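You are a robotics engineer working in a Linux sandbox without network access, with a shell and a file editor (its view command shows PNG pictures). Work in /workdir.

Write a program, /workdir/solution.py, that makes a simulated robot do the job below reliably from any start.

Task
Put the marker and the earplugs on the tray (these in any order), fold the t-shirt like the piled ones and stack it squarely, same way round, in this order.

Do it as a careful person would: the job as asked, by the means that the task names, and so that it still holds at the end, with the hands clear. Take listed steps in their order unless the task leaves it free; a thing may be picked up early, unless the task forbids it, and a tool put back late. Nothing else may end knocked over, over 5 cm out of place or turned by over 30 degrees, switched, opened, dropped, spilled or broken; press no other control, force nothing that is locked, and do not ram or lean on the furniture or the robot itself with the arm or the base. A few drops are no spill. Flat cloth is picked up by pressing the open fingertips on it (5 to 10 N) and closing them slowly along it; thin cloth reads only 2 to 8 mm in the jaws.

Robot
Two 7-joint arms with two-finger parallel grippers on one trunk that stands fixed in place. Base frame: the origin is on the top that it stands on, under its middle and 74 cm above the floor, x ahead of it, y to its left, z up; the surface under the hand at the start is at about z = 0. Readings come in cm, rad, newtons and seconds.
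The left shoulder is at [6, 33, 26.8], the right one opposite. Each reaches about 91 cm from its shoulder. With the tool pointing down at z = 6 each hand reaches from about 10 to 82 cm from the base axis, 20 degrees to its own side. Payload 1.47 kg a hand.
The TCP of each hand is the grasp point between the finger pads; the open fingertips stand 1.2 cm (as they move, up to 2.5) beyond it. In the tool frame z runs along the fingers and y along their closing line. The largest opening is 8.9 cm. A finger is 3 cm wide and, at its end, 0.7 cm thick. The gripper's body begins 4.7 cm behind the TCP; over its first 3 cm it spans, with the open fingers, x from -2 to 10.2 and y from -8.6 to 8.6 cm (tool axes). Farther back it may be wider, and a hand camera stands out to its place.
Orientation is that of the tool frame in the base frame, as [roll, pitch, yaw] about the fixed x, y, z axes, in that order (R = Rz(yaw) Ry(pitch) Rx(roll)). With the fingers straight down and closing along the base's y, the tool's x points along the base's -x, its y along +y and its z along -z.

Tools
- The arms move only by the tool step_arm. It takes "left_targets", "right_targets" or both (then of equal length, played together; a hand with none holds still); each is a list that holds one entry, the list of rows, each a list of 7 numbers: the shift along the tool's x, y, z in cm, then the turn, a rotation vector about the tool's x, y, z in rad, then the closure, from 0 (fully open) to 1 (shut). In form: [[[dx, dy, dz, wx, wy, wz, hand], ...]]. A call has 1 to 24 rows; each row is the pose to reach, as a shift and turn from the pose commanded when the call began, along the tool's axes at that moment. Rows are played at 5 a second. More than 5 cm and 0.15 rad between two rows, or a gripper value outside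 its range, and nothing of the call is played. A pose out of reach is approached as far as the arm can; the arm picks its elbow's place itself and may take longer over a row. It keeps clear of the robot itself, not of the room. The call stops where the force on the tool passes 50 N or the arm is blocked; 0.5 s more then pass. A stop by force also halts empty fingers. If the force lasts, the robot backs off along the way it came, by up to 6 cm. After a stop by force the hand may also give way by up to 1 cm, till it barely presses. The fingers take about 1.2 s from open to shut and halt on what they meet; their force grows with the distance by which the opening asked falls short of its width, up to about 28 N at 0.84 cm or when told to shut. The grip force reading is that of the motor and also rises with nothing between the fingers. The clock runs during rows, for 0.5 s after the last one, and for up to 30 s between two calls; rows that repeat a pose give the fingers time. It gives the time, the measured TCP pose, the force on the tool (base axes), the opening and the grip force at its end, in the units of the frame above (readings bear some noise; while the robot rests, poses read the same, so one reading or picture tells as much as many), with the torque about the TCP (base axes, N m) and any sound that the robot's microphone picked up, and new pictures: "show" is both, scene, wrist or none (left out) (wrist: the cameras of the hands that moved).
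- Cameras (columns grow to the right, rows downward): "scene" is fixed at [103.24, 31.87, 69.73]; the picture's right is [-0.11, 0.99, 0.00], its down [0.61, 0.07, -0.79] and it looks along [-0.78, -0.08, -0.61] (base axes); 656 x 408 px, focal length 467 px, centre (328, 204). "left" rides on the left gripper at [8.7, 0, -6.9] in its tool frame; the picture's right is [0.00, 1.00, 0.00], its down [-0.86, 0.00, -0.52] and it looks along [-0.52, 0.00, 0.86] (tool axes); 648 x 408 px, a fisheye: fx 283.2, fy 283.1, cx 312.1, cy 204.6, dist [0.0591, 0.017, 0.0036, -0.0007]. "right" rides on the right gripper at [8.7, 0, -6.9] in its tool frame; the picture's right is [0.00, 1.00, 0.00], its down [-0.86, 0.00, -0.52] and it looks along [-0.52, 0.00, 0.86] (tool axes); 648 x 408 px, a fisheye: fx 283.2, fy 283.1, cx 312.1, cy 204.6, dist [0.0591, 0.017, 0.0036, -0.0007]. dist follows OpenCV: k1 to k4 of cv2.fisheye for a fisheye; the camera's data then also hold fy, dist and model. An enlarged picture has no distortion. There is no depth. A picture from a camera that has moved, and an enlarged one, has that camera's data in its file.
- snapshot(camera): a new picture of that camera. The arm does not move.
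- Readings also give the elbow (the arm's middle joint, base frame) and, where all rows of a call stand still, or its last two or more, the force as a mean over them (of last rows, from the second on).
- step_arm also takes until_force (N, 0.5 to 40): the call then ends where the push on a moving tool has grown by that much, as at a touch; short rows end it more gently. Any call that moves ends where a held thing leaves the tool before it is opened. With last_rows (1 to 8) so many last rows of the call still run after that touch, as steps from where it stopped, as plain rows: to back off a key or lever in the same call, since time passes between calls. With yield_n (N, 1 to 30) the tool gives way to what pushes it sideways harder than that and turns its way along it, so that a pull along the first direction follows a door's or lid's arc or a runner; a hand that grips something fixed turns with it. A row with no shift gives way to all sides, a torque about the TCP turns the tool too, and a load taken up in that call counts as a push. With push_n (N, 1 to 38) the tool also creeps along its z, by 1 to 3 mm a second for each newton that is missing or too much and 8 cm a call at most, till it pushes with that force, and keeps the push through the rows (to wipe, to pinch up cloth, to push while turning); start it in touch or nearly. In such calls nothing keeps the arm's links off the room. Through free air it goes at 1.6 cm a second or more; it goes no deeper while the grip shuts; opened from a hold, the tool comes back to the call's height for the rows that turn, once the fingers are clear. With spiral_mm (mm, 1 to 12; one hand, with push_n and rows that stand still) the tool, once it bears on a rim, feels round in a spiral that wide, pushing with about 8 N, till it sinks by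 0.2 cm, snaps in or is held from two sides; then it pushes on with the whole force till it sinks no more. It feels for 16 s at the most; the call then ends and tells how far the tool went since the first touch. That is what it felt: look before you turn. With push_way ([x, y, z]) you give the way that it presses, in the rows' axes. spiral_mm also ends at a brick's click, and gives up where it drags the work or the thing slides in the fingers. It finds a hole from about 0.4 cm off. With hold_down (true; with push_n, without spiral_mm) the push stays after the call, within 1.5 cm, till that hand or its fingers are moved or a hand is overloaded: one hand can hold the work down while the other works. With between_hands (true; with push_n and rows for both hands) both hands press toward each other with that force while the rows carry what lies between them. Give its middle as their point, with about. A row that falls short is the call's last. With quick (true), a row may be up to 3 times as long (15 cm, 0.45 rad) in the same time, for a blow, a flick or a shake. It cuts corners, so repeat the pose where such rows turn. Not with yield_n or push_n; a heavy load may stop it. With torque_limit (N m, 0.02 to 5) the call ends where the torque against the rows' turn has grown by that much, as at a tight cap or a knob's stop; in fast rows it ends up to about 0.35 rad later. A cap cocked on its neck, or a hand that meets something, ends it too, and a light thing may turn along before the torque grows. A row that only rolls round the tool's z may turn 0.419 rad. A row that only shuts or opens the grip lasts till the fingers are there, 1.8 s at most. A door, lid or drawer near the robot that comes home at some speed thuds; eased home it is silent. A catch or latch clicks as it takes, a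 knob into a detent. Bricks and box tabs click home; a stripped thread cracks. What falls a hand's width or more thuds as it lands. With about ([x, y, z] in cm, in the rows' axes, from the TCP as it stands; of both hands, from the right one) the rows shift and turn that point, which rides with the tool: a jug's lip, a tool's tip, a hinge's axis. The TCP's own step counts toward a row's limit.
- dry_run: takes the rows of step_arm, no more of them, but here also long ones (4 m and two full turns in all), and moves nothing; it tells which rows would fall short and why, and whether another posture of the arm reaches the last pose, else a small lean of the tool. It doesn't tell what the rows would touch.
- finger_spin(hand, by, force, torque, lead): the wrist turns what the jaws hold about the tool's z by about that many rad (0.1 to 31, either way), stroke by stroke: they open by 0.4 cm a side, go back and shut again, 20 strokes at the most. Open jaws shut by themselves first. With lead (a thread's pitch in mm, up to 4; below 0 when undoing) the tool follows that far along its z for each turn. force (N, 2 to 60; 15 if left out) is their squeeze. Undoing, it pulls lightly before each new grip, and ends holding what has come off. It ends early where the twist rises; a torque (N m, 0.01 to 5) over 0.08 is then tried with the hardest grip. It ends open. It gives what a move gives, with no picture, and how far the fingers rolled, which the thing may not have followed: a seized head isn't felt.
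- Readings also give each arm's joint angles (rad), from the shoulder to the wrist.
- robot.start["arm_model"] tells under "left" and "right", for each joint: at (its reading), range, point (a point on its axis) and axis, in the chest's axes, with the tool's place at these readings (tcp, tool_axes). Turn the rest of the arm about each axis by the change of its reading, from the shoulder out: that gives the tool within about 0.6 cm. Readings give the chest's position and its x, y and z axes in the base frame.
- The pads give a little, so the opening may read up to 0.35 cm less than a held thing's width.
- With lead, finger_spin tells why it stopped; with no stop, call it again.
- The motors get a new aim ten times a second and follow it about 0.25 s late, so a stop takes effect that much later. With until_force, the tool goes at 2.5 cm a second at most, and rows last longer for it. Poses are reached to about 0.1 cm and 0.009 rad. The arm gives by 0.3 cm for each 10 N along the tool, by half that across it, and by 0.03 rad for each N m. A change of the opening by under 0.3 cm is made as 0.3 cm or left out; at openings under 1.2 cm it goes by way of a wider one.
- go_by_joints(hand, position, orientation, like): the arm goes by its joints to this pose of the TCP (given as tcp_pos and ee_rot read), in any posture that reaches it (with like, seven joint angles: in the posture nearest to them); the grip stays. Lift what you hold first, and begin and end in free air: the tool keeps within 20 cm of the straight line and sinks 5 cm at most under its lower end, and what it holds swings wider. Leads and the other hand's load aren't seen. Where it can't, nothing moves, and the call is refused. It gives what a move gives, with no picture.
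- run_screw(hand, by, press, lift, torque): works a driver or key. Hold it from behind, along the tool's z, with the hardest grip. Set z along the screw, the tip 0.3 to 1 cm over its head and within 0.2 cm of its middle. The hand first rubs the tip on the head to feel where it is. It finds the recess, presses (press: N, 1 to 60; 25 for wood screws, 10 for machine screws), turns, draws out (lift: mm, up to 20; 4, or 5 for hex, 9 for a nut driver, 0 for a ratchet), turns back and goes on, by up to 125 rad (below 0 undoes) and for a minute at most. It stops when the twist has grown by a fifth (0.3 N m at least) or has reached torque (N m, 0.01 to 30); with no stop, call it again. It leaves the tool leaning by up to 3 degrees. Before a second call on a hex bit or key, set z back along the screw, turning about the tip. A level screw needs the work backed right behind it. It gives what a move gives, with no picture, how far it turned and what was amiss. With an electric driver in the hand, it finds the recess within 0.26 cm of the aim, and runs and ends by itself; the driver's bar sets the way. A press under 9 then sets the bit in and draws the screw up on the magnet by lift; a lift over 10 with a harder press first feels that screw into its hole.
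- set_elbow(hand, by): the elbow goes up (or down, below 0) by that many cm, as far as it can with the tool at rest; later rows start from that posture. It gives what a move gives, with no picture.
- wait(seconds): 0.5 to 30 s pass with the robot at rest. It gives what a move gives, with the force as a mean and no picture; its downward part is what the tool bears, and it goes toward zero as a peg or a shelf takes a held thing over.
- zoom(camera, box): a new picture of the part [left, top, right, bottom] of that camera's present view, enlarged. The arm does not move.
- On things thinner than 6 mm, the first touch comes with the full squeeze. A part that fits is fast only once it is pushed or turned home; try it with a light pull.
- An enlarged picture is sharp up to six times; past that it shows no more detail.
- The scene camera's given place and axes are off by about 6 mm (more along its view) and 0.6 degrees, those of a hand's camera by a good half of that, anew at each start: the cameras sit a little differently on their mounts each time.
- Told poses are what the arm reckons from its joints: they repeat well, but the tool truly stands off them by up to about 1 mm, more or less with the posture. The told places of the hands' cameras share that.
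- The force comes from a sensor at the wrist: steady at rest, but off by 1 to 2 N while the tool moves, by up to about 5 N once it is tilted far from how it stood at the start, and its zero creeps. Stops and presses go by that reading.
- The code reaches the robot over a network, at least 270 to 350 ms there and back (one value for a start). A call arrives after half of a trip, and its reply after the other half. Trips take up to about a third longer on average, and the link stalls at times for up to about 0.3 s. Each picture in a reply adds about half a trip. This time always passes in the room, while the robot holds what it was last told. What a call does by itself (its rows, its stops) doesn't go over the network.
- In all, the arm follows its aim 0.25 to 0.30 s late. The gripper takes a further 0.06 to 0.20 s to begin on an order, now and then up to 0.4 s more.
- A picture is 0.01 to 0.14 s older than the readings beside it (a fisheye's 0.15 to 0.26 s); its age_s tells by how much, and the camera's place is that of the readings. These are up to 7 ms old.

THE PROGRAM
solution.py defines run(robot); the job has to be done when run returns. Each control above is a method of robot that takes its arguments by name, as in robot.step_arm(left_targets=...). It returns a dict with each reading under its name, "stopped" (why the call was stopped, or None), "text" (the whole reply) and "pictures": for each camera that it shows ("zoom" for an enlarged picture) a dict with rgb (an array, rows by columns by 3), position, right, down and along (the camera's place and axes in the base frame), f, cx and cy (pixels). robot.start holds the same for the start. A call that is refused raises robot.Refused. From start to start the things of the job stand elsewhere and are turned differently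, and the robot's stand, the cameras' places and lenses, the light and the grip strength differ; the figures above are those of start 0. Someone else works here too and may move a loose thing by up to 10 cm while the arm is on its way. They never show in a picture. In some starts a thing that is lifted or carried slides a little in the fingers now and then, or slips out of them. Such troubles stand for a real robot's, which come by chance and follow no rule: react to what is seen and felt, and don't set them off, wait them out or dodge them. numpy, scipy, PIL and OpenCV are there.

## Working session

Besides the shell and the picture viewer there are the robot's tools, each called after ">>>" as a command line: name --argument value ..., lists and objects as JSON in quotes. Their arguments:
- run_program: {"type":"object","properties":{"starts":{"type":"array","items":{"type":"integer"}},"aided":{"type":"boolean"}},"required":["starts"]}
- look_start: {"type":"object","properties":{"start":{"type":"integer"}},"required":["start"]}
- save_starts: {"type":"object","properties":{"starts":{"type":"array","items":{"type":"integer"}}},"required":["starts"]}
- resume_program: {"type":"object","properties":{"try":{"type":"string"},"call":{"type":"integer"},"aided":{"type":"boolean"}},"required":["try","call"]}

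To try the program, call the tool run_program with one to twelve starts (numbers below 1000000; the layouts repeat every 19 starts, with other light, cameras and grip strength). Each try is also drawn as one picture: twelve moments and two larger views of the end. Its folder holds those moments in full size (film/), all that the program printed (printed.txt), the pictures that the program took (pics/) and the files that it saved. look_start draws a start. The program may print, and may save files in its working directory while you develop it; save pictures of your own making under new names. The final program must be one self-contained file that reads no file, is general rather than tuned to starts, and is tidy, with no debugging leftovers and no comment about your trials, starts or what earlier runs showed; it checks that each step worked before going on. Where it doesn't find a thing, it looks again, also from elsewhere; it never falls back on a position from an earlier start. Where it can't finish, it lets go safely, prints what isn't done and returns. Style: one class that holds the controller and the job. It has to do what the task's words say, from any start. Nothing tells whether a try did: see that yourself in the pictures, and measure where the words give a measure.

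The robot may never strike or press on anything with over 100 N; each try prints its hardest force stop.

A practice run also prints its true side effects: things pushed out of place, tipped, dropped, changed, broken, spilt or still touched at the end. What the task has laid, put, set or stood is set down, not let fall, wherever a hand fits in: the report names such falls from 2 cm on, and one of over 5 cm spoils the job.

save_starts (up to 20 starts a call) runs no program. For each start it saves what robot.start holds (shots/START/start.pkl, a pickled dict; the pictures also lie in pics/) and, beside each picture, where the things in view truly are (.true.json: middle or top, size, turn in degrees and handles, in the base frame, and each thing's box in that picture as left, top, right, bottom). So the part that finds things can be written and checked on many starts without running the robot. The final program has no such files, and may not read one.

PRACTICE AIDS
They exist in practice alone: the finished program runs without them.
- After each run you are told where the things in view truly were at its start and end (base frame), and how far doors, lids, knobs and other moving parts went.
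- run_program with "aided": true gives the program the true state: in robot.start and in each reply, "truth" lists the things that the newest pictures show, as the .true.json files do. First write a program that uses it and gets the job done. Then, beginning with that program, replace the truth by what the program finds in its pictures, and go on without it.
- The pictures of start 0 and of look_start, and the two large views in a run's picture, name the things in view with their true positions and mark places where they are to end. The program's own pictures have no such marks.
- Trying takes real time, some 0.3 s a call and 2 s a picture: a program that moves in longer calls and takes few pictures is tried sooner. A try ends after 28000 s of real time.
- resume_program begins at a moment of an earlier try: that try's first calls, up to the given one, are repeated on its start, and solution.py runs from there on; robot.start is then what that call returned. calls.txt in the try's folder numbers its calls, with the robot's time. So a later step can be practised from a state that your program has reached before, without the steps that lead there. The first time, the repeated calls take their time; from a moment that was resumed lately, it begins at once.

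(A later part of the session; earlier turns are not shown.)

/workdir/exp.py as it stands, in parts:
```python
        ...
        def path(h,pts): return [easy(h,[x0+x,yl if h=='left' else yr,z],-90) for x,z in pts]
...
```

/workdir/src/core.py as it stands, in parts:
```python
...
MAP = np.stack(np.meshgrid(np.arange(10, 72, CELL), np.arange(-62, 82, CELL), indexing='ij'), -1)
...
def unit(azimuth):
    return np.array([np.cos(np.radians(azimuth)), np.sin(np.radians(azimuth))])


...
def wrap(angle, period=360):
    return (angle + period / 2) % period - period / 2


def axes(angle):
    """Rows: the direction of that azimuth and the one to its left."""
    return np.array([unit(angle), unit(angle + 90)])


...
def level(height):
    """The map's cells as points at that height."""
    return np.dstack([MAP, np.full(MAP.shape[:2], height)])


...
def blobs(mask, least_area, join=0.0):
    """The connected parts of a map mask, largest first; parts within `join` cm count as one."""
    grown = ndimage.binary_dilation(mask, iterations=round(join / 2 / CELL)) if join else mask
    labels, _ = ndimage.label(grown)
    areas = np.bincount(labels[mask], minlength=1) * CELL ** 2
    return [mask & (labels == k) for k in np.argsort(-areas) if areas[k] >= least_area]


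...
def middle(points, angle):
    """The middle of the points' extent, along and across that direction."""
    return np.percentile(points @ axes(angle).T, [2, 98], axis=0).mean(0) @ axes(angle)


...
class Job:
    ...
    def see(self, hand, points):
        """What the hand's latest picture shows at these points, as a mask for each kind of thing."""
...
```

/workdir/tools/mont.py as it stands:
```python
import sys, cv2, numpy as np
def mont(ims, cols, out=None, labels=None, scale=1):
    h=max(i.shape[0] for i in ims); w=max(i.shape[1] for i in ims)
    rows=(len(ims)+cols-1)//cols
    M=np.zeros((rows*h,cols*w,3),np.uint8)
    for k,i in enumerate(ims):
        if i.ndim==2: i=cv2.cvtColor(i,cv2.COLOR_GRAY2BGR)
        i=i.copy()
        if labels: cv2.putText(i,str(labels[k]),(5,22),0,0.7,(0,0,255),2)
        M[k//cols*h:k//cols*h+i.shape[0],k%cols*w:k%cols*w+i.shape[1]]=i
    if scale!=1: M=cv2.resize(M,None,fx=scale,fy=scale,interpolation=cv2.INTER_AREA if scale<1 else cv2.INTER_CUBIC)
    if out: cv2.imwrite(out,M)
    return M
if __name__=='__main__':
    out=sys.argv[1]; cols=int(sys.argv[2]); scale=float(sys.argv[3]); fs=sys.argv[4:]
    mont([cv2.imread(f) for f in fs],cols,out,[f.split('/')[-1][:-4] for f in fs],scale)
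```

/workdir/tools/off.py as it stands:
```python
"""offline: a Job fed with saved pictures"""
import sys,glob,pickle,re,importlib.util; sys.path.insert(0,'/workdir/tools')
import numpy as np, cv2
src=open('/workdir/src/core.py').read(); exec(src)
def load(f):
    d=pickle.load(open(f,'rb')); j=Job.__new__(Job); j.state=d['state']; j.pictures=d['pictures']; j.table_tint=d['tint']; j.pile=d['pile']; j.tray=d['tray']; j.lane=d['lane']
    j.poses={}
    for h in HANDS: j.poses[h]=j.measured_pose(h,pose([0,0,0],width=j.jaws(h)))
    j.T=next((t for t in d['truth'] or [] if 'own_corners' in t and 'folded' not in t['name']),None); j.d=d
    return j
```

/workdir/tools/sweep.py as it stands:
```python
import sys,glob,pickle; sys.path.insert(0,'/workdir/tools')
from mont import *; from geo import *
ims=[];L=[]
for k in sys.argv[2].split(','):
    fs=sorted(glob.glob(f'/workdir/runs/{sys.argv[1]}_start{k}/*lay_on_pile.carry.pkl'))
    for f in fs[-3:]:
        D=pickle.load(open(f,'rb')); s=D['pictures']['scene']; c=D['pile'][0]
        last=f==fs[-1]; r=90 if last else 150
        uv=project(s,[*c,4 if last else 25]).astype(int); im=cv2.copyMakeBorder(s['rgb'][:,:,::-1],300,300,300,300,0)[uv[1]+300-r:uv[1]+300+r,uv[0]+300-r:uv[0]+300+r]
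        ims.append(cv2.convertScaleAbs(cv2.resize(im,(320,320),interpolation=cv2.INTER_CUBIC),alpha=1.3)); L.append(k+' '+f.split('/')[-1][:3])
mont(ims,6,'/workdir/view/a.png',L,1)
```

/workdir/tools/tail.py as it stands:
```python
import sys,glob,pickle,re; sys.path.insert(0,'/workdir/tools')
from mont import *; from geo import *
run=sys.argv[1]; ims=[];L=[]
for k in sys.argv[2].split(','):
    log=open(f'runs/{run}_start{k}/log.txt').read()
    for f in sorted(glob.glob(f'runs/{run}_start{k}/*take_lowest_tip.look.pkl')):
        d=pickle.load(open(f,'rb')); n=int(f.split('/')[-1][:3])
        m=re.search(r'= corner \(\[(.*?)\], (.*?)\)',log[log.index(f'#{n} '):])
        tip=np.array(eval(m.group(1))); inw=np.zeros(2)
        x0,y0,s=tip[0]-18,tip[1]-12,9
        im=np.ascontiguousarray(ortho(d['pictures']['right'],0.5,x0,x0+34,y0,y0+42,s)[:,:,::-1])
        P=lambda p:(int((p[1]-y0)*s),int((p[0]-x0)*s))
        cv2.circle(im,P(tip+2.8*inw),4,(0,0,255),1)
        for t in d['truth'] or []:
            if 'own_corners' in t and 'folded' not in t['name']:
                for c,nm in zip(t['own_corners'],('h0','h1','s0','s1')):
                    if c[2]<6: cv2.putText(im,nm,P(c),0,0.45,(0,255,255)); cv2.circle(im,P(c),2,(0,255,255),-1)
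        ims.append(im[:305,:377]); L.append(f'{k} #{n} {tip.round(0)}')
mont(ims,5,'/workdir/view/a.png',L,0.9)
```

View /workdir/view/a.png

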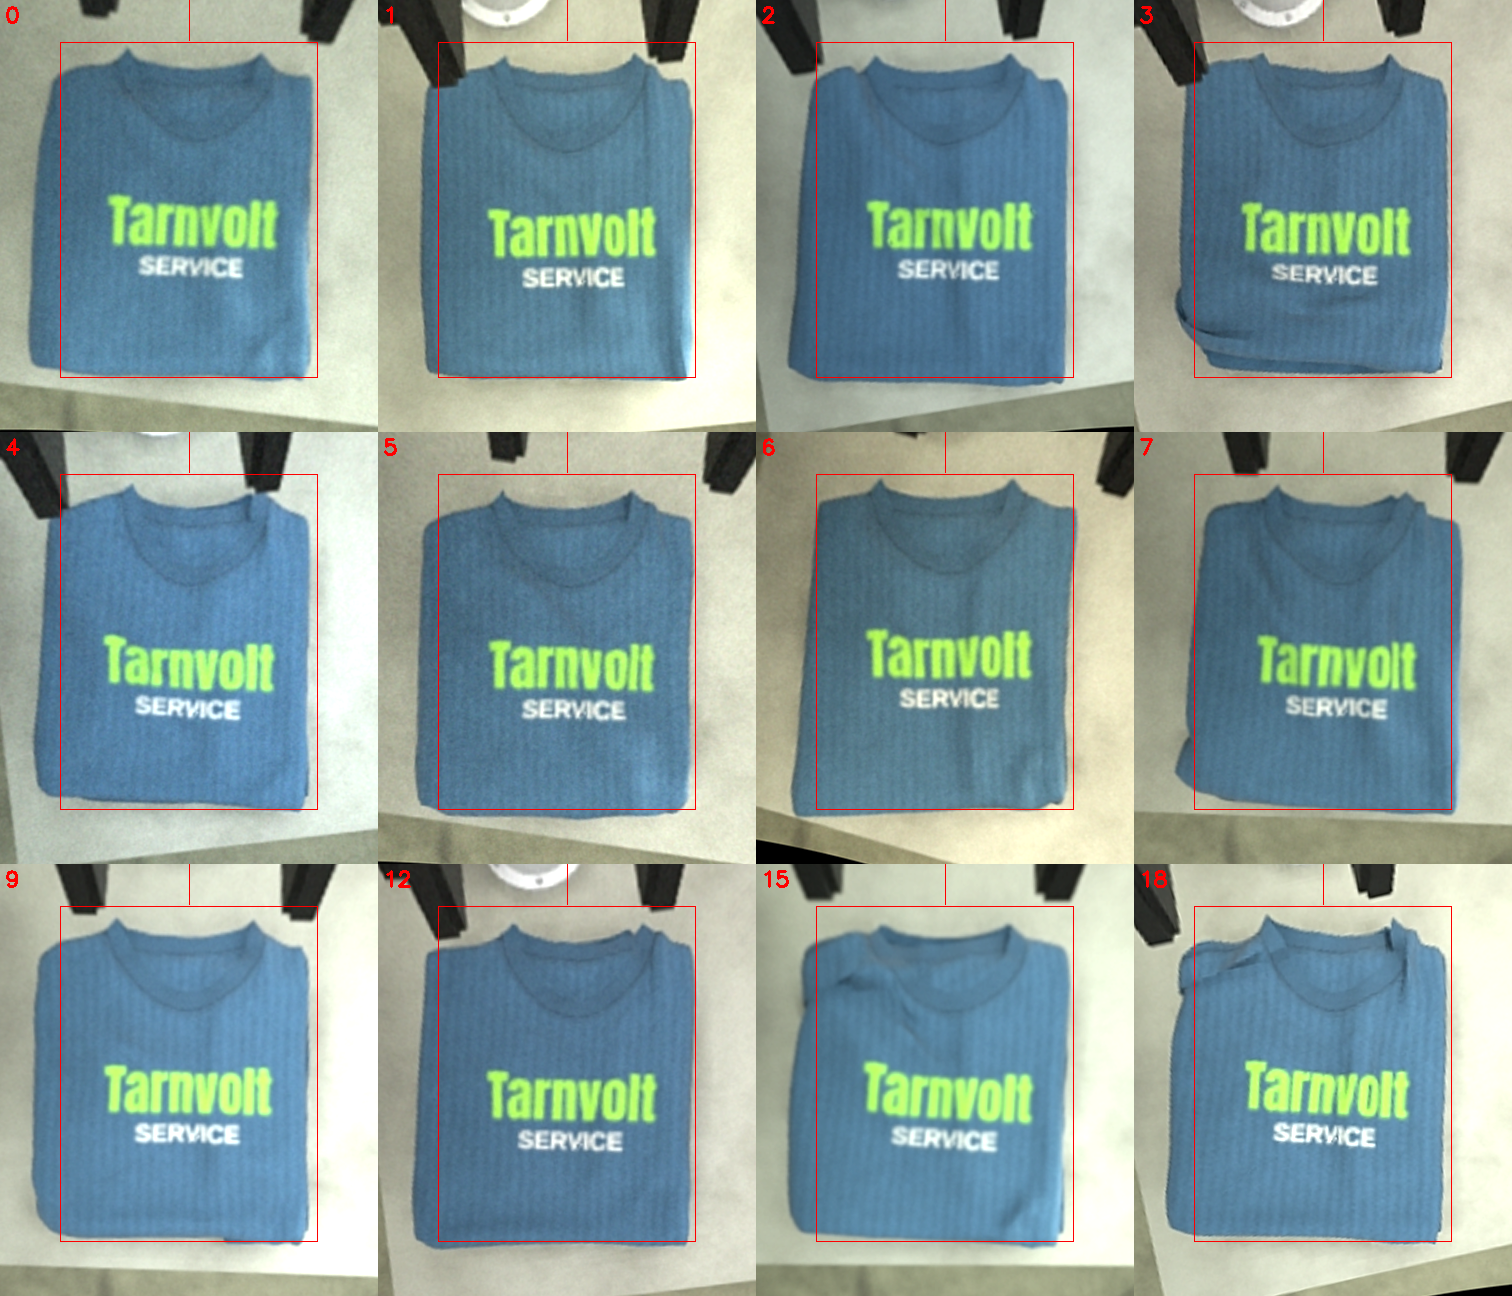

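```bash
cd /workdir && cat > tools/edges.py <<'E'
"""edges.py run starts: the result's edges in the pile's true frame"""
import sys,glob,pickle; sys.path.insert(0,'/workdir/tools')
from off import *
pat=sys.argv[3] if len(sys.argv)>3 else 'fold_and_stack.look'
for k in sys.argv[2].split(','):
  fs=sorted(glob.glob(f'/workdir/runs/{sys.argv[1]}_start{k}/*.pkl'))
  P=None
  for f in fs[:2]:
    for t in pickle.load(open(f,'rb'))['truth'] or []:
        if 'folded' in t['name'] and t['centre'][2]>2: P=t
  for f in [f for f in fs if pat in f][-1:]:
    j=load(f); c,a=j.pile; c=c-0.7*unit(a); err=''
    if P: err=f"pile err {np.round((c-P['centre'][:2])@axes(a).T,1)} {a-(P['yaw']-90):.1f}"; c,a=np.array(P['centre'][:2]),P['yaw']-90
    m=j.see('right',level(4.8)); s=blobs(ndimage.binary_fill_holes(m['cloth']|m['print']),300)[0]
    al,ac=((MAP[s]-c)@axes(a).T).T
    far=[round(float(ac[abs(al-x)<.5].min()),1) for x in (-12,-6,0,6,12,15)]; near=[round(float(ac[abs(al-x)<.5].max()),1) for x in (-12,0,15)]
    fold=[round(float(al[abs(ac-y)<.5].max()),1) for y in (-11,0,11)]; top=[round(float(al[abs(ac-y)<.5].min()),1) for y in (-11,0,11)]
    L=MAP[blobs(m['print']&s,20,2)[0]]; pm=(middle(L,a)-c)@axes(a).T
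    T=j.T; tt=''
    if T: tt=f"size {T.get('size')} yaw {wrap(T['yaw']-a,90):.0f} mid {np.round((np.array(T['centre'][:2])-c)@axes(a).T,1)} neck {np.round((np.array(T['neck'][:2])-c)@axes(a).T,1)}"
    print(k,'far',far,'near',near,'fold',fold,'top',top,'print',pm.round(1),tt,err)
E
python3 tools/edges.py 014 0,4,9,1,5,12,2,6,15,3,7,18; python3 - <<'E'
import pickle,glob
f=sorted(glob.glob('/workdir/runs/014_start1/*.pkl'))
for g in (f[0],f[-1]):
    for t in pickle.load(open(g,'rb'))['truth']:
        if 'shirt' in t['name']: print(t)
E
```

```text
{'name': 'blue t-shirt', 'centre': [30.1, 15.5, 4.1], 'corners': [[40.2, 9.1, 0.8], [37.7, 28.4, 0.9], [19.8, 22.6, 0.9], [23.6, 7.0, 5.8]], 'top_z': 13.1, 'own_corners': [[39.6, 16.8, 0.9], [29.3, 13.3, 0.1], [38.7, 26.2, 0.8], [37.7, 9.0, 0.1]], 'lies_open': 0.12, 'neck': [19.5, 19.0, 0.4]}
{'name': 'folded work shirt', 'centre': [35.9, -28.2, 2.9], 'size': [28.6, 37.2, 2.0], 'yaw': 85.0, 'tilt': 0, 'foot_top_z': [2.0, 3.9]}
{'name': 'folded work shirt', 'centre': [34.3, -27.9, 0.9], 'size': [28.6, 37.2, 2.0], 'yaw': 82.0, 'tilt': 0, 'foot_top_z': [-0.4, 2.2]}
{'name': 'blue t-shirt', 'centre': [38.0, -29.4, 5.0], 'corners': [[55.2, -16.7, 5.9], [23.6, -13.4, 5.1], [20.1, -41.3, 5.1], [52.0, -45.0, 5.2]], 'top_z': 7.3, 'own_corners': [[21.0, -36.3, 4.1], [24.2, -23.8, 4.7], [31.9, -34.3, 4.4], [35.2, -27.1, 4.0]], 'lies_open': 0.29, 'neck': [20.5, -26.4, 4.2]}Traceback (most recent call last):
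  File "/workdir/tools/edges.py", line 20, in <module>
    if T: tt=f"size {T.get('size')} yaw {wrap(T['yaw']-a,90):.0f} mid {np.round((np.array(T['centre'][:2])-c)@axes(a).T,1)} neck {np.round((np.array(T['neck'][:2])-c)@axes(a).T,1)}"
                                              ~^^^^^^^
KeyError: 'yaw'
```

```bash
cd /workdir && grep -E "^#|TEXT" runs/014_start18/log.txt | cut -c1-250 | tail -42
```

```text
#69 t=194.0/1533 spread.carry  |L 52.0 35.8 66.1 w0.29 F -0.8 -0.7 2.0 |R 52.3 -24.1 65.5 w0.35 F -0.2 0.0 -0.9 
#70 t=197.0/1583 spread.stretch  |L 52.0 39.9 66.1 w0.33 F -0.8 -2.0 1.8 |R 52.4 -28.1 65.5 w0.35 F -0.2 2.2 -0.5 stopped in row 6 (right hand): the force on the tool changed by as much as was a
#71 t=201.5/1653 lay_open.carry  |L 33.0 39.3 14.0 w0.33 F -0.2 -1.1 -0.8 |R 33.2 -27.5 14.1 w0.35 F 0.2 1.2 -0.3 
#72 t=203.9/1699 lay_open.carry  |L 29.9 33.4 11.9 w0.29 F 0.1 0.3 -0.9 |R 30.1 -22.6 9.0 w0.35 F 0.1 0.1 0.0 
#73 t=206.4/1745 lay_open.let_go  |L 29.9 33.4 12.0 w4.0 F -0.2 0.1 -1.0 |R 30.1 -22.5 9.1 w3.96 F 0.0 0.0 0.2 
#74 t=208.1/1767 lay_open.let_go  |L 39.9 33.4 23.6 w4.0 F -0.4 0.0 0.0 |R 37.2 -19.4 20.8 w3.96 F -0.2 -0.4 -0.2 
#75 t=210.0/1772 find_fold_line.look  |L 42.9 21.0 40.9 w4.0 F -0.3 -0.1 0.3 |R 43.0 -9.2 41.0 w3.96 F 0.0 0.0 -0.3 
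#76 t=213.1/1778 find_fold_line.find_hem  |L 69.9 10.3 3.8 w4.0 F -0.3 0.1 0.0 |R 43.1 -9.2 41.0 w3.96 F 0.1 -0.1 0.0 
#77 t=215.3/1781 find_fold_line.find_hem  |L 69.8 10.1 19.7 w4.0 F -0.2 -0.1 0.1 |R 43.1 -9.2 41.0 w3.96 F 0.0 0.0 0.1 
#78 t=219.2/1785 pinch.go_upright go_by_joints |L 42.5 25.1 15.0 w4.0 F -0.1 0.1 -0.1 |R 43.1 -9.2 41.0 w3.96 F 0.0 -0.1 0.1 
#79 t=220.8/1787 pinch.go_upright  |L 42.5 25.1 15.0 w4.99 F -0.1 0.2 0.1 |R 43.1 -9.2 41.0 w3.96 F 0.0 0.0 0.1 
#80 t=223.9/1789 pinch.go_upright go_by_joints |L 42.5 25.1 15.0 w4.99 F -0.2 0.1 -0.1 |R 41.7 -18.6 14.9 w3.96 F -0.6 0.2 0.4 
#81 t=225.5/1791 pinch.go_upright  |L 42.5 25.1 15.0 w4.99 F 0.0 0.0 0.1 |R 41.8 -18.5 15.0 w4.95 F 0.0 -0.2 0.1 
#82 t=226.9/1796 fold_in_half.pinch  |L 42.5 25.1 3.8 w4.99 F -0.3 0.4 -0.1 |R 41.7 -18.6 3.9 w4.95 F -0.2 0.0 -0.1 
#83 t=231.8/1866 fold_in_half.pinch  |L 42.8 25.0 2.7 w0.4 F -0.6 0.3 8.2 |R 42.0 -18.4 2.8 w0.4 F 0.4 -0.8 7.5 
#84 t=234.8/1926 fold_in_half.carry  |L 40.0 23.2 51.6 w0.35 F -0.3 -0.2 -0.4 |R 40.0 -18.8 51.6 w0.4 F -0.4 0.1 -0.6 
#85 t=237.1/1949 fold_in_half.stretch  |L 40.0 25.1 51.6 w0.35 F -0.3 -1.3 -0.6 |R 40.0 -20.7 51.6 w0.4 F -0.2 1.0 -0.6 stopped in row 4 (left hand): the force on the tool changed by as much as was as
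#86 t=239.6/1980 fold_in_half.carry  |L 22.9 24.6 40.1 w0.35 F -0.2 -1.1 -1.1 |R 23.0 -20.5 40.0 w0.4 F 0.0 1.9 -0.5 
#87 t=242.6/2030 fold_in_half.carry  |L 51.5 24.6 10.0 w0.35 F 0.1 -0.5 0.0 |R 51.6 -20.5 10.0 w0.4 F 0.0 0.4 -0.1 
#88 t=244.6/2061 fold_in_half.carry  |L 56.5 24.6 3.7 w0.35 F -0.3 -0.2 -1.1 |R 56.5 -20.5 7.0 w0.4 F -0.2 0.5 -0.2 
#89 t=247.1/2087 fold_in_half.let_go  |L 56.5 24.6 3.9 w3.96 F -0.2 0.2 -1.0 |R 56.5 -20.5 7.1 w4.0 F -0.2 0.2 0.0 
#90 t=249.4/2093 fold_in_half.let_go  |L 58.6 24.6 15.3 w3.96 F 0.0 0.1 0.2 |R 58.6 -20.6 18.7 w4.0 F 0.4 -0.1 -0.2 
#91 t=252.4/2099 find_half_fold.look  |L 41.0 40.0 43.1 w3.96 F -0.4 0.2 0.1 |R 36.0 6.0 43.1 w4.0 F -0.2 -0.3 0.0 
#92 t=255.1/2102 pinch.go_upright go_by_joints |L 27.9 15.1 9.9 w3.96 F -0.3 0.0 0.1 |R 36.0 6.0 43.1 w4.0 F -0.3 -0.2 0.1 
#93 t=256.2/2103 pinch.go_upright  |L 27.9 15.1 10.1 w5.48 F -0.2 0.0 -0.1 |R 36.0 6.0 43.1 w4.0 F -0.2 -0.2 0.2 
#94 t=258.3/2105 pinch.go_upright go_by_joints |L 27.9 15.1 10.1 w5.48 F -0.3 -0.1 -0.1 |R 55.3 15.3 10.0 w4.0 F 0.0 0.3 0.5 
#95 t=259.9/2107 pinch.go_upright  |L 27.9 15.1 10.1 w5.48 F -0.3 0.1 0.0 |R 55.3 15.3 10.0 w5.48 F -0.1 0.2 0.4 
#96 t=261.1/2113 take_side.pinch  |L 27.9 15.0 3.9 w5.48 F 0.1 0.1 0.1 |R 55.2 15.3 3.7 w5.48 F -0.3 -0.7 -1.0 
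#97 t=271.2/2334 take_side.pinch  |L 28.1 15.0 3.0 w0.77 F 0.4 0.2 6.6 |R 55.4 15.5 3.1 w0.79 F -1.0 -0.4 9.0 
#98 t=273.7/2384 lay_on_pile.carry  |L 29.1 -5.2 48.7 w0.73 F 2.2 -1.2 -1.2 |R 56.4 -4.5 48.5 w0.73 F -2.5 -0.1 -0.6 
#99 t=278.5/2437 lay_on_pile.carry  |L 28.8 -23.8 59.9 w0.73 F 1.2 -2.8 -0.5 |R 54.8 -31.0 60.5 w0.73 F -1.5 0.2 -0.3 
#100 t=283.6/2504 lay_on_pile.carry  |L 22.6 -50.5 31.7 w0.68 F 1.1 -4.4 -0.2 |R 47.1 -64.9 32.4 w0.68 F -1.3 0.7 -0.5 
    TEXT left hand out of reach, approached as far as the arm can: row 11 (row 11: the arm would meet the other arm; short by 1.5 cm and 0.0 rad)
    TEXT right hand out of reach, approached as far as the arm can: row 11 (row 11: the arm would meet the other arm; short by 2.3 cm and 0.0 rad)
#101 t=286.9/2553 lay_on_pile.carry  |L 29.1 -22.5 7.6 w0.68 F 0.2 -2.9 1.6 |R 56.5 -29.4 7.9 w0.73 F -1.6 -1.3 2.5 
#102 t=288.7/2579 lay_on_pile.let_go  |L 29.2 -22.5 7.6 w3.96 F -0.3 -1.8 0.1 |R 56.4 -29.4 7.9 w4.05 F -0.1 0.2 0.3 
#103 t=290.2/2596 lay_on_pile.let_go  |L 28.2 -20.2 19.0 w3.96 F -0.4 -0.1 -0.1 |R 56.5 -29.4 19.9 w4.05 F 0.0 -0.3 0.2 
#104 t=292.8/2602 fold_and_stack.look  |L 41.0 20.0 47.9 w4.0 F -0.2 -0.2 0.4 |R 39.8 -37.6 48.1 w4.05 F 0.0 0.0 -0.1 
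#105 t=295.1/2604 look.go_upright go_by_joints |L 41.0 20.0 48.0 w4.0 F -0.3 0.1 0.6 |R 39.8 -37.6 48.0 w4.05 F -0.1 -0.1 -0.2 
#106 t=296.2/2605 look.go_upright  |L 41.0 20.0 48.0 w4.0 F -0.2 0.3 0.6 |R 39.8 -37.6 48.0 w4.05 F -0.2 0.0 -0.2 
#107 t=298.6/2608 look.go_upright go_by_joints |L 41.0 20.0 48.0 w4.0 F -0.4 0.1 0.5 |R 39.7 -37.6 48.0 w4.05 F -0.3 -0.3 -0.1 
#108 t=299.7/2609 look.go_upright  |L 41.0 20.0 48.0 w4.0 F -0.4 0.2 0.7 |R 39.7 -37.5 48.0 w4.05 F -0.2 -0.2 -0.1 
```

```bash
cd /workdir && python3 - <<'E'
p='tools/edges.py'; s=open(p).read()
s=s.replace("""size {T.get('size')} yaw {wrap(T['yaw']-a,90):.0f} mid""","""C {np.round(sorted(((np.array(T['corners'])[:,:2]-c)@axes(a).T).tolist(),key=lambda p:(p[0]>0,p[1])),1).tolist()} top {T['top_z']} mid""")
open(p,'w').write(s)
E
python3 tools/edges.py 014 0,4,9,1,5,12,2,6,15,3,7,18
```

```text
0 far [-15.2, -16.5, -17.1, -17.4, -17.5, -17.6] near [13.7, 13.3, 13.4] fold [18.1, 18.3, 18.6] top [-16.0, -15.7, -14.7] print [1.4 0.6] C [[-14.9, -14.8], [-14.9, 13.4], [16.7, -17.3], [18.6, 12.0]] top 7.0 mid [ 2.  -2.2] neck [-16.3   0.5] pile err [-0.   0.1] -0.3
4 far [-15.6, -16.0, -16.4, -16.8, -17.2, -16.9] near [13.2, 13.0, 13.0] fold [17.7, 18.0, 19.0] top [-12.9, -14.0, -14.3] print [ 2.7 -0. ] C [[-13.7, -15.0], [-13.5, 13.3], [15.9, -16.6], [18.8, 12.0]] top 7.2 mid [ 1.9 -1.7] neck [-15.2   0.8] pile err [ 0.3 -0.1] -0.3
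9 far [-16.6, -17.2, -17.0, -17.2, -17.2, -16.7] near [13.0, 13.0, 13.1] fold [17.9, 17.9, 18.7] top [-15.3, -15.1, -14.1] print [ 1.8 -0.1] C [[-13.8, -15.7], [-14.5, 12.5], [16.6, -16.1], [18.6, 12.1]] top 7.2 mid [ 1.9 -2.3] neck [-16.1  -0.4] pile err [ 0.1 -0.1] 0.3
1 far [-15.1, -15.6, -15.7, -15.9, -15.4, -15.4] near [13.8, 13.9, 14.0] fold [18.3, 18.4, 18.8] top [-11.8, -12.8, -13.9] print [2.4 1. ] C [[-14.6, -14.4], [-13.5, 13.7], [17.5, -15.3], [18.2, 13.1]] top 7.3 mid [ 2.2 -1. ] neck [-15.5   0.5] pile err [-0.2  0.3] -0.4
5 far [-15.6, -15.9, -16.1, -16.3, -16.5, -16.6] near [14.0, 13.6, 13.5] fold [18.9, 19.3, 18.9] top [-14.9, -14.9, -14.1] print [2.5 0.7] C [[-12.6, -15.6], [-13.7, 13.8], [17.2, -16.1], [18.9, 11.7]] top 8.5 mid [ 3.5 -2.4] neck [-15.5  -0.1] pile err [-0.2  0.2] -0.5
12 far [-10.5, -15.6, -16.0, -16.2, -16.7, -16.5] near [14.5, 14.3, 13.9] fold [18.0, 17.7, 18.1] top [-11.5, -12.8, -14.2] print [1.6 1.1] C [[-13.3, -15.2], [-14.3, 13.8], [17.8, -16.5], [18.6, 13.1]] top 7.3 mid [ 2.6 -1.4] neck [-15.3   1.5] pile err [-1.   0.5] -0.4
2 far [-15.1, -15.8, -16.2, -16.4, -17.0, -17.3] near [13.2, 13.3, 13.1] fold [19.2, 19.3, 19.4] top [-13.7, -15.1, -14.2] print [2.  0.5] C [[-14.2, -14.3], [-14.1, 13.3], [17.1, -17.2], [18.9, 12.8]] top 7.3 mid [ 2.5 -1.8] neck [-16.   -0.3] pile err [ 0.2 -0.1] 0.2
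6 far [-14.3, -14.9, -15.4, -16.0, -16.4, -16.8] near [14.4, 13.3, 13.4] fold [19.3, 18.6, 18.3] top [-16.1, -15.8, -12.7] print [1.4 0.5] C [[-14.6, -14.2], [-14.6, 14.0], [19.3, -16.7], [18.3, 12.3]] top 7.1 mid [ 2.7 -1.7] neck [-16.3  -0.3] pile err [-0.6  0.2] -0.7
15 far [-15.7, -15.9, -16.9, -17.3, -17.3, -17.1] near [13.5, 13.3, 13.1] fold [17.8, 18.4, 19.0] top [-15.6, -15.0, -14.6] print [2.1 0.4] C [[-12.5, -14.7], [-14.0, 13.1], [16.8, -15.4], [18.5, 11.9]] top 9.2 mid [ 1.9 -1.9] neck [-14.5  -0.4] pile err [-0.1 -0.2] -0.9
3 far [-5.4, -15.3, -15.5, -15.4, -15.6, -13.2] near [13.8, 14.0, 13.6] fold [17.0, 17.6, 17.2] top [-10.5, -13.0, -15.8] print [1.6 0.7] C [[-13.5, -15.3], [-14.7, 12.7], [13.7, -14.7], [17.6, 12.4]] top 8.5 mid [ 1.2 -1.2] neck [-16.   -0.4] pile err [-0.6  0.3] 0.7
7 far [-13.0, -13.8, -14.6, -15.0, -15.6, -16.1] near [15.0, 15.0, 14.9] fold [17.3, 18.3, 18.9] top [-15.1, -15.1, -14.7] print [2.4 1.5] C [[-14.4, -12.6], [-13.6, 14.2], [14.0, -17.0], [18.3, 13.2]] top 8.2 mid [ 2.  -0.6] neck [-15.8   1. ] pile err [-0.   0.6] -0.2
18 far [-16.0, -16.3, -17.1, -17.0, -17.4, -17.4] near [13.3, 13.3, 13.0] fold [17.9, 18.0, 18.5] top [-13.0, -15.5, -14.6] print [1.7 0.3] C [[-13.4, -14.8], [-14.4, 12.6], [16.7, -16.4], [18.3, 12.5]] top 7.6 mid [ 1.7 -2. ] neck [-16.   1.] pile err [-0.1 -0.1] 0.3
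```

```bash
cd /workdir && python3 tools/tail.py 014 0,1,2,3,4,5,6,7,9,12,15,18; grep -hE "= corner|take_lowest_tip|= pinch " runs/014_start18/log.txt | cut -c1-150 | head -30
```

```text
    = corner ([38.3, 19.94], -124.12)
    = pinch True
#43 t=113.5/359 take_lowest_tip.carry  |L 42.8 -4.0 82.4 w0.29 F -0.7 -2.9 1.5 |R 47.9 -30.0 32.1 w3.96 F -0.1 0.0 -0.1 
#44 t=117.1/407 take_lowest_tip.carry  |L 43.0 -5.1 87.6 w0.29 F -0.7 -3.0 2.1 |R 48.0 -30.1 32.1 w3.96 F 0.0 0.0 -0.4 
#45 t=120.8/455 take_lowest_tip.carry  |L 32.8 35.9 61.8 w0.29 F -0.5 0.0 0.0 |R 48.0 -30.1 32.0 w3.96 F 0.2 0.0 -0.2 
#46 t=123.2/488 take_lowest_tip.look  |L 32.8 35.9 61.7 w0.29 F -0.5 0.2 -0.2 |R 39.0 1.9 36.0 w3.96 F -0.1 -0.3 0.0 
    = corner ([36.89, 17.37], 91.59)
#47 t=127.1/540 take_lowest_tip.carry  |L 43.1 -5.0 87.6 w0.29 F -0.6 -3.0 2.0 |R 48.0 -30.1 32.0 w3.96 F -0.1 -0.1 -0.2 
#48 t=130.5/571 take_lowest_tip.carry  |L 43.0 -5.0 88.1 w0.29 F -0.6 -3.1 2.0 |R 48.0 -30.1 32.0 w3.96 F -0.1 -0.2 -0.2 
#49 t=134.2/616 take_lowest_tip.carry  |L 33.1 35.9 61.9 w0.29 F -0.7 -0.2 -0.1 |R 48.0 -30.1 32.0 w3.96 F -0.3 -0.2 -0.2 
#50 t=136.6/647 take_lowest_tip.look  |L 33.1 35.9 61.9 w0.29 F -0.5 0.2 0.1 |R 39.0 1.9 36.0 w3.96 F 0.2 0.3 0.2 
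    = corner ([37.22, 16.27], 105.50)
#51 t=140.4/700 take_lowest_tip.carry  |L 43.0 -5.1 88.0 w0.29 F -0.7 -3.1 1.8 |R 48.0 -30.1 32.0 w3.96 F 0.1 -0.2 -0.1 
#52 t=143.8/741 take_lowest_tip.carry  |L 43.0 -5.0 88.1 w0.29 F -0.7 -3.2 2.2 |R 48.0 -30.1 32.0 w3.96 F 0.0 -0.2 -0.1 
#53 t=147.9/808 take_lowest_tip.carry  |L 33.0 35.9 55.9 w0.29 F -0.2 -0.1 -0.6 |R 48.0 -30.1 32.0 w3.96 F -0.1 -0.1 -0.2 
#54 t=150.2/855 take_lowest_tip.look  |L 33.2 35.9 55.9 w0.29 F -0.3 0.1 -0.6 |R 39.0 1.9 35.9 w3.96 F -0.1 -0.2 0.3 
    = corner ([41.36, 12.4], 87.69)
    = pinch True
    = corner ([55.71, -13.53], 133.17)
    = pinch True
    = pinch True
    = pinch True
```

View /workdir/view/a.png

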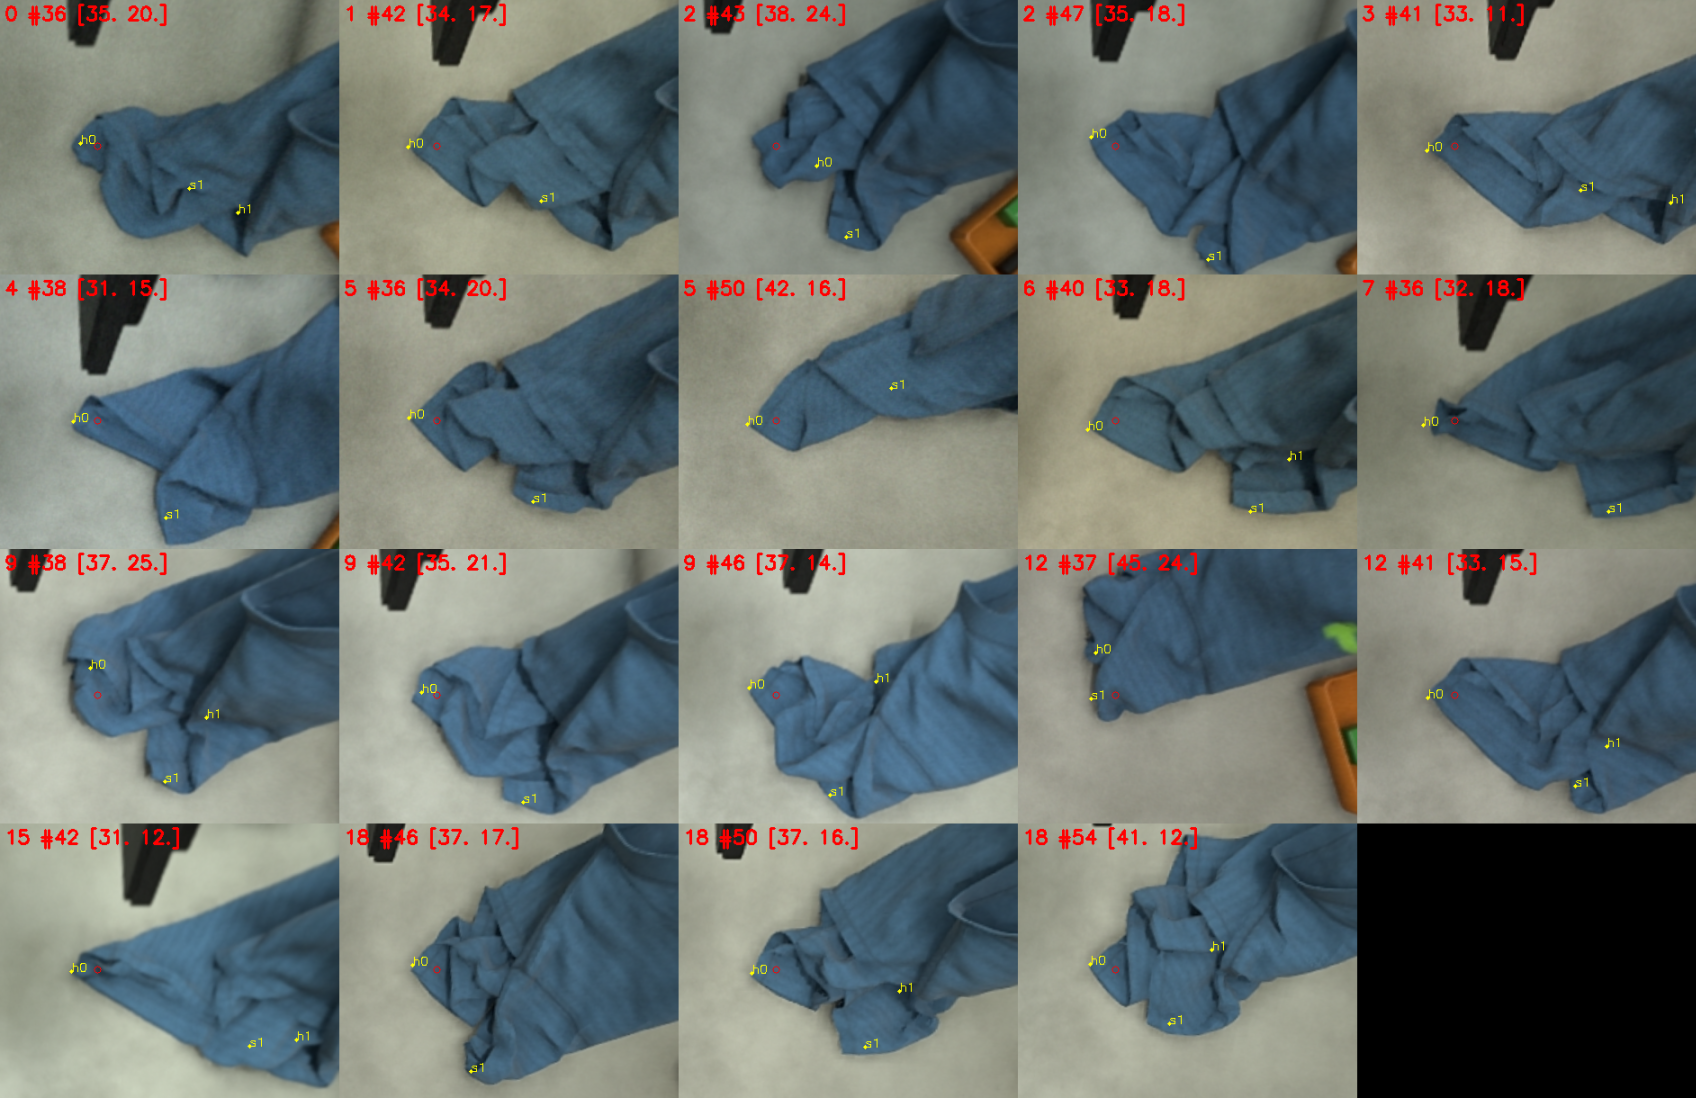

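```bash
cd /workdir && python3 tools/edges.py 013 0,1,3,4,5,6,7,9,12,15 | cut -c1-230; ls runs/013_start0 | grep -v pkl; for k in 0 1 5; do grep -E "lay_on_pile.carry|take_side.pinch|find_half_fold \(|find_pile" runs/013_start$k/log.txt | cut -c1-140; done; echo; grep -E "lay_on_pile.carry|take_side.pinch|find_half_fold \(|find_pile" runs/014_start1/log.txt | cut -c1-140; python3 tools/edges.py 014 0,1,5,6,7 survey.look | cut -c1-130
```

```text
0 far [-15.1, -15.1, -14.6, -14.2, -13.6, -13.5] near [-2.7, 13.5, 13.8] fold [19.6, 19.0, 19.0] top [-14.4, -11.2, -9.9] print [1.8 1.8] C [[-13.0, -14.9], [-14.9, 13.4], [18.9, -11.1], [18.4, 13.0]] top 7.7 mid [ 2.  -0.8] neck 
1 far [-16.7, -15.8, -14.9, -13.6, -13.2, -13.4] near [13.8, 13.7, 13.8] fold [17.5, 18.0, 18.0] top [-9.6, -10.4, -11.5] print [2.2 2. ] C [[-14.4, -16.0], [-13.7, 13.7], [16.7, -9.2], [18.1, 12.6]] top 8.6 mid [ 0.9 -0.8] neck [
3 far [3.6, -14.8, -14.2, -13.6, -12.9, -12.9] near [13.9, 13.9, 14.0] fold [18.0, 17.9, 17.6] top [-8.0, -10.7, -15.2] print [2.6 2.1] C [[-14.1, -14.5], [-14.9, 12.6], [18.6, -10.0], [17.8, 12.8]] top 8.3 mid [ 2.1 -0.8] neck [-
4 far [9.1, -15.4, -15.7, -15.6, -15.0, -14.2] near [13.0, 13.1, 13.2] fold [19.4, 18.8, 19.3] top [-9.4, -10.6, -12.4] print [2.4 1.7] C [[-11.0, -15.3], [-14.7, 12.6], [18.4, -12.4], [18.3, 12.7]] top 8.9 mid [ 2.2 -1.3] neck [-
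5 far [-15.8, -15.1, -15.3, -14.9, -13.4, -13.5] near [1.4, 14.0, 13.9] fold [18.2, 18.1, 18.5] top [-13.7, -11.8, -10.1] print [2.4 2. ] C [[-12.8, -14.1], [-14.3, 13.7], [17.7, -11.4], [18.4, 12.7]] top 8.4 mid [ 1.7 -0.9] neck 
6 far [-15.3, -15.1, -14.7, -14.2, -13.3, -13.2] near [3.6, 13.6, 13.4] fold [18.7, 18.2, 18.8] top [-15.3, -12.7, -9.6] print [1.8 1.3] C [[-13.4, -15.7], [-14.7, 14.0], [18.6, -11.7], [19.0, 12.0]] top 7.5 mid [ 2.  -1.1] neck [
7 far [-15.2, -14.2, -13.8, -13.4, -12.4, -12.7] near [-11.4, 14.8, 14.9] fold [17.5, 18.9, 19.1] top [-11.5, -10.9, -10.5] print [2.9 2.2] C [[-11.1, -15.2], [-14.5, 13.5], [18.6, -9.8], [19.1, 12.9]] top 9.2 mid [ 2.3 -0.4] neck
9 far [-15.0, -17.0, -17.0, -16.4, -16.0, -15.9] near [-12.2, 13.0, 13.5] fold [19.5, 19.5, 19.3] top [-11.1, -10.7, -10.3] print [2.8 1.7] C [[-11.6, -17.1], [-15.4, 13.1], [17.8, -14.8], [18.7, 13.3]] top 7.6 mid [ 2.7 -1.7] nec
12 far [11.9, -15.3, -14.7, -13.8, -12.9, -12.9] near [14.3, 14.2, 13.9] fold [17.1, 17.7, 17.9] top [-8.9, -10.0, -11.4] print [1.4 2.1] C [[-13.7, -14.6], [-14.5, 13.5], [17.4, -11.2], [18.2, 13.7]] top 8.2 mid [ 1.9 -0.8] neck 
15 far [-14.9, -16.3, -15.1, -14.9, -14.1, -13.9] near [13.3, 13.1, 13.1] fold [20.4, 19.6, 19.4] top [-11.2, -11.0, -11.2] print [2.2 1.6] C [[-9.6, -15.9], [-14.3, 13.3], [19.4, -10.8], [19.0, 12.4]] top 8.8 mid [ 2.6 -1.2] neck
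calls.txt
film
film.png
log.txt
pics
printed.txt
solution.py
    = find_pile ([40.78, -26.7], 6.68)
    = find_half_fold ([41.55, 3.4], -0.12, 35.94)
#67 t=182.4/1532 take_side.pinch  |L 31.1 15.6 10.0 w5.43 F -0.8 0.2 -0.1 |R 57.3 15.2 10.0 w5.43 F 0.1 0.3 0.0 
#69 t=185.4/1542 take_side.pinch  |L 31.0 15.5 3.8 w5.43 F -1.1 -0.1 -0.4 |R 57.3 15.3 3.8 w5.49 F 0.2 0.6 -0.1 
#70 t=195.7/1852 take_side.pinch  |L 31.4 15.3 3.0 w0.88 F -0.5 -0.1 8.6 |R 57.6 15.4 3.0 w0.73 F -0.1 -0.6 8.0 
#71 t=198.2/1958 lay_on_pile.carry  |L 32.5 -4.7 48.7 w0.75 F 0.9 -0.2 -1.5 |R 58.6 -4.5 48.4 w0.65 F -0.3 -0.6 -1.0 
#72 t=201.1/1999 lay_on_pile.carry  |L 28.6 -16.3 59.5 w0.73 F -0.4 -0.5 -1.2 |R 53.7 -15.4 60.6 w0.65 F 1.0 -0.8 -0.6 
#73 t=204.8/2056 lay_on_pile.carry  |L 31.9 -44.9 30.2 w0.73 F -1.2 -0.4 -0.9 |R 58.1 -48.5 30.9 w0.6 F 0.3 -0.1 -0.6 
#74 t=208.2/2115 lay_on_pile.carry  |L 28.6 -15.2 7.8 w0.44 F -0.7 -1.5 1.2 |R 54.9 -13.0 8.0 w0.65 F -0.3 -1.8 2.0 
    = find_pile ([36.46, -27.94], -5.15)
    = find_half_fold ([41.36, 0.96], 0.74, 35.36)
#79 t=198.1/1584 take_side.pinch  |L 30.9 13.1 10.0 w5.48 F -0.5 -0.1 0.0 |R 56.4 12.9 9.7 w5.45 F -0.1 -0.6 -0.5 
#81 t=200.7/1592 take_side.pinch  |L 31.0 12.8 3.9 w5.48 F -0.7 -0.1 0.0 |R 56.6 13.4 4.5 w5.45 F 0.4 1.0 1.7 
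#82 t=211.5/1827 take_side.pinch  |L 31.1 12.7 3.1 w0.76 F 0.1 0.5 7.1 |R 56.5 13.5 3.0 w0.8 F -0.5 0.3 8.1 
#83 t=214.1/1889 lay_on_pile.carry  |L 32.3 -7.3 48.7 w0.72 F 1.7 0.1 -1.3 |R 57.7 -6.7 48.5 w0.68 F -3.4 0.0 0.3 
#84 t=216.9/1934 lay_on_pile.carry  |L 26.4 -15.3 59.8 w0.72 F 1.4 -0.3 -1.7 |R 51.2 -19.6 60.3 w0.68 F -2.5 0.6 -0.1 
#85 t=221.5/2006 lay_on_pile.carry  |L 24.1 -44.1 30.8 w0.72 F 0.1 -0.2 -1.6 |R 48.6 -52.8 30.8 w0.68 F -1.1 0.4 -0.4 
#86 t=225.0/2062 lay_on_pile.carry  |L 27.2 -14.6 7.8 w0.72 F 0.0 -1.1 1.6 |R 52.8 -17.5 7.8 w0.72 F -1.1 -1.8 1.7 
    = find_pile ([40.06, -27.99], 8.68)
    = find_half_fold ([41.87, 3.09], 0.39, 34.84)
#73 t=191.2/1531 take_side.pinch  |L 31.9 15.1 10.0 w5.53 F 0.3 0.4 -0.2 |R 56.8 15.2 10.2 w5.47 F 0.3 0.1 0.1 
#75 t=194.5/1554 take_side.pinch  |L 31.8 15.0 3.8 w5.53 F 0.2 0.2 -0.3 |R 56.8 15.2 3.8 w5.47 F -0.2 0.2 -0.5 
#76 t=200.0/1670 take_side.pinch  |L 32.1 14.9 2.9 w0.72 F 0.3 1.1 8.8 |R 57.0 15.4 3.0 w0.76 F -0.5 -0.1 8.7 
#77 t=202.6/1741 lay_on_pile.carry  |L 33.2 -4.9 48.7 w0.65 F 2.8 0.7 -1.4 |R 57.8 -4.6 48.4 w0.72 F -3.0 -0.3 -1.6 
#78 t=205.5/1795 lay_on_pile.carry  |L 28.1 -17.7 59.6 w0.65 F 2.2 0.9 -1.2 |R 52.2 -16.3 60.4 w0.72 F -2.1 -0.5 -1.7 
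#79 t=209.8/1874 lay_on_pile.carry  |L 32.3 -46.3 30.5 w0.65 F 1.2 0.4 -0.7 |R 57.7 -49.3 31.0 w0.68 F -0.9 0.0 -1.1 
#80 t=213.1/1944 lay_on_pile.carry  |L 27.8 -17.0 7.7 w0.65 F 1.3 -0.8 1.9 |R 53.4 -14.0 7.9 w0.72 F -1.2 -1.5 1.0 

    = find_pile ([36.48, -27.91], -5.44)
    = find_half_fold ([40.22, 1.01], -0.27, 35.30)
#84 t=209.2/1834 take_side.pinch  |L 28.1 14.1 3.8 w5.52 F -0.4 -0.4 -0.2 |R 55.6 14.3 4.3 w5.48 F -0.4 0.2 1.3 
#85 t=214.6/1956 take_side.pinch  |L 28.4 14.0 3.0 w0.72 F -0.1 0.9 8.9 |R 55.6 14.3 3.0 w0.76 F -0.7 -0.1 8.3 
#86 t=217.2/2022 lay_on_pile.carry  |L 29.4 -5.8 48.8 w0.68 F 2.3 0.3 -1.2 |R 56.6 -5.8 48.3 w0.68 F -3.4 -1.0 -0.1 
#87 t=221.6/2085 lay_on_pile.carry  |L 24.8 -15.2 60.1 w0.68 F 1.4 -0.3 -1.7 |R 51.4 -19.7 60.5 w0.68 F -2.5 0.6 -0.2 
#88 t=226.1/2165 lay_on_pile.carry  |L 22.1 -42.7 32.3 w0.68 F 1.0 -0.8 -1.5 |R 48.6 -53.0 33.9 w0.68 F -1.7 0.9 -0.6 
#89 t=229.3/2247 lay_on_pile.carry  |L 25.2 -14.3 7.6 w0.68 F 0.0 -1.1 1.9 |R 53.1 -17.7 7.9 w0.68 F -1.7 -0.7 1.5 Traceback (most recent call last):
  File "/workdir/tools/edges.py", line 12, in <module>
    j=load(f); c,a=j.pile; c=c-0.7*unit(a); err=''
               ^^^
TypeError: cannot unpack non-iterable NoneType object
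```

```bash
cd /workdir && python3 tools/sweep.py 014 1,5,12,9,15,3
```

```text
(no output)
```

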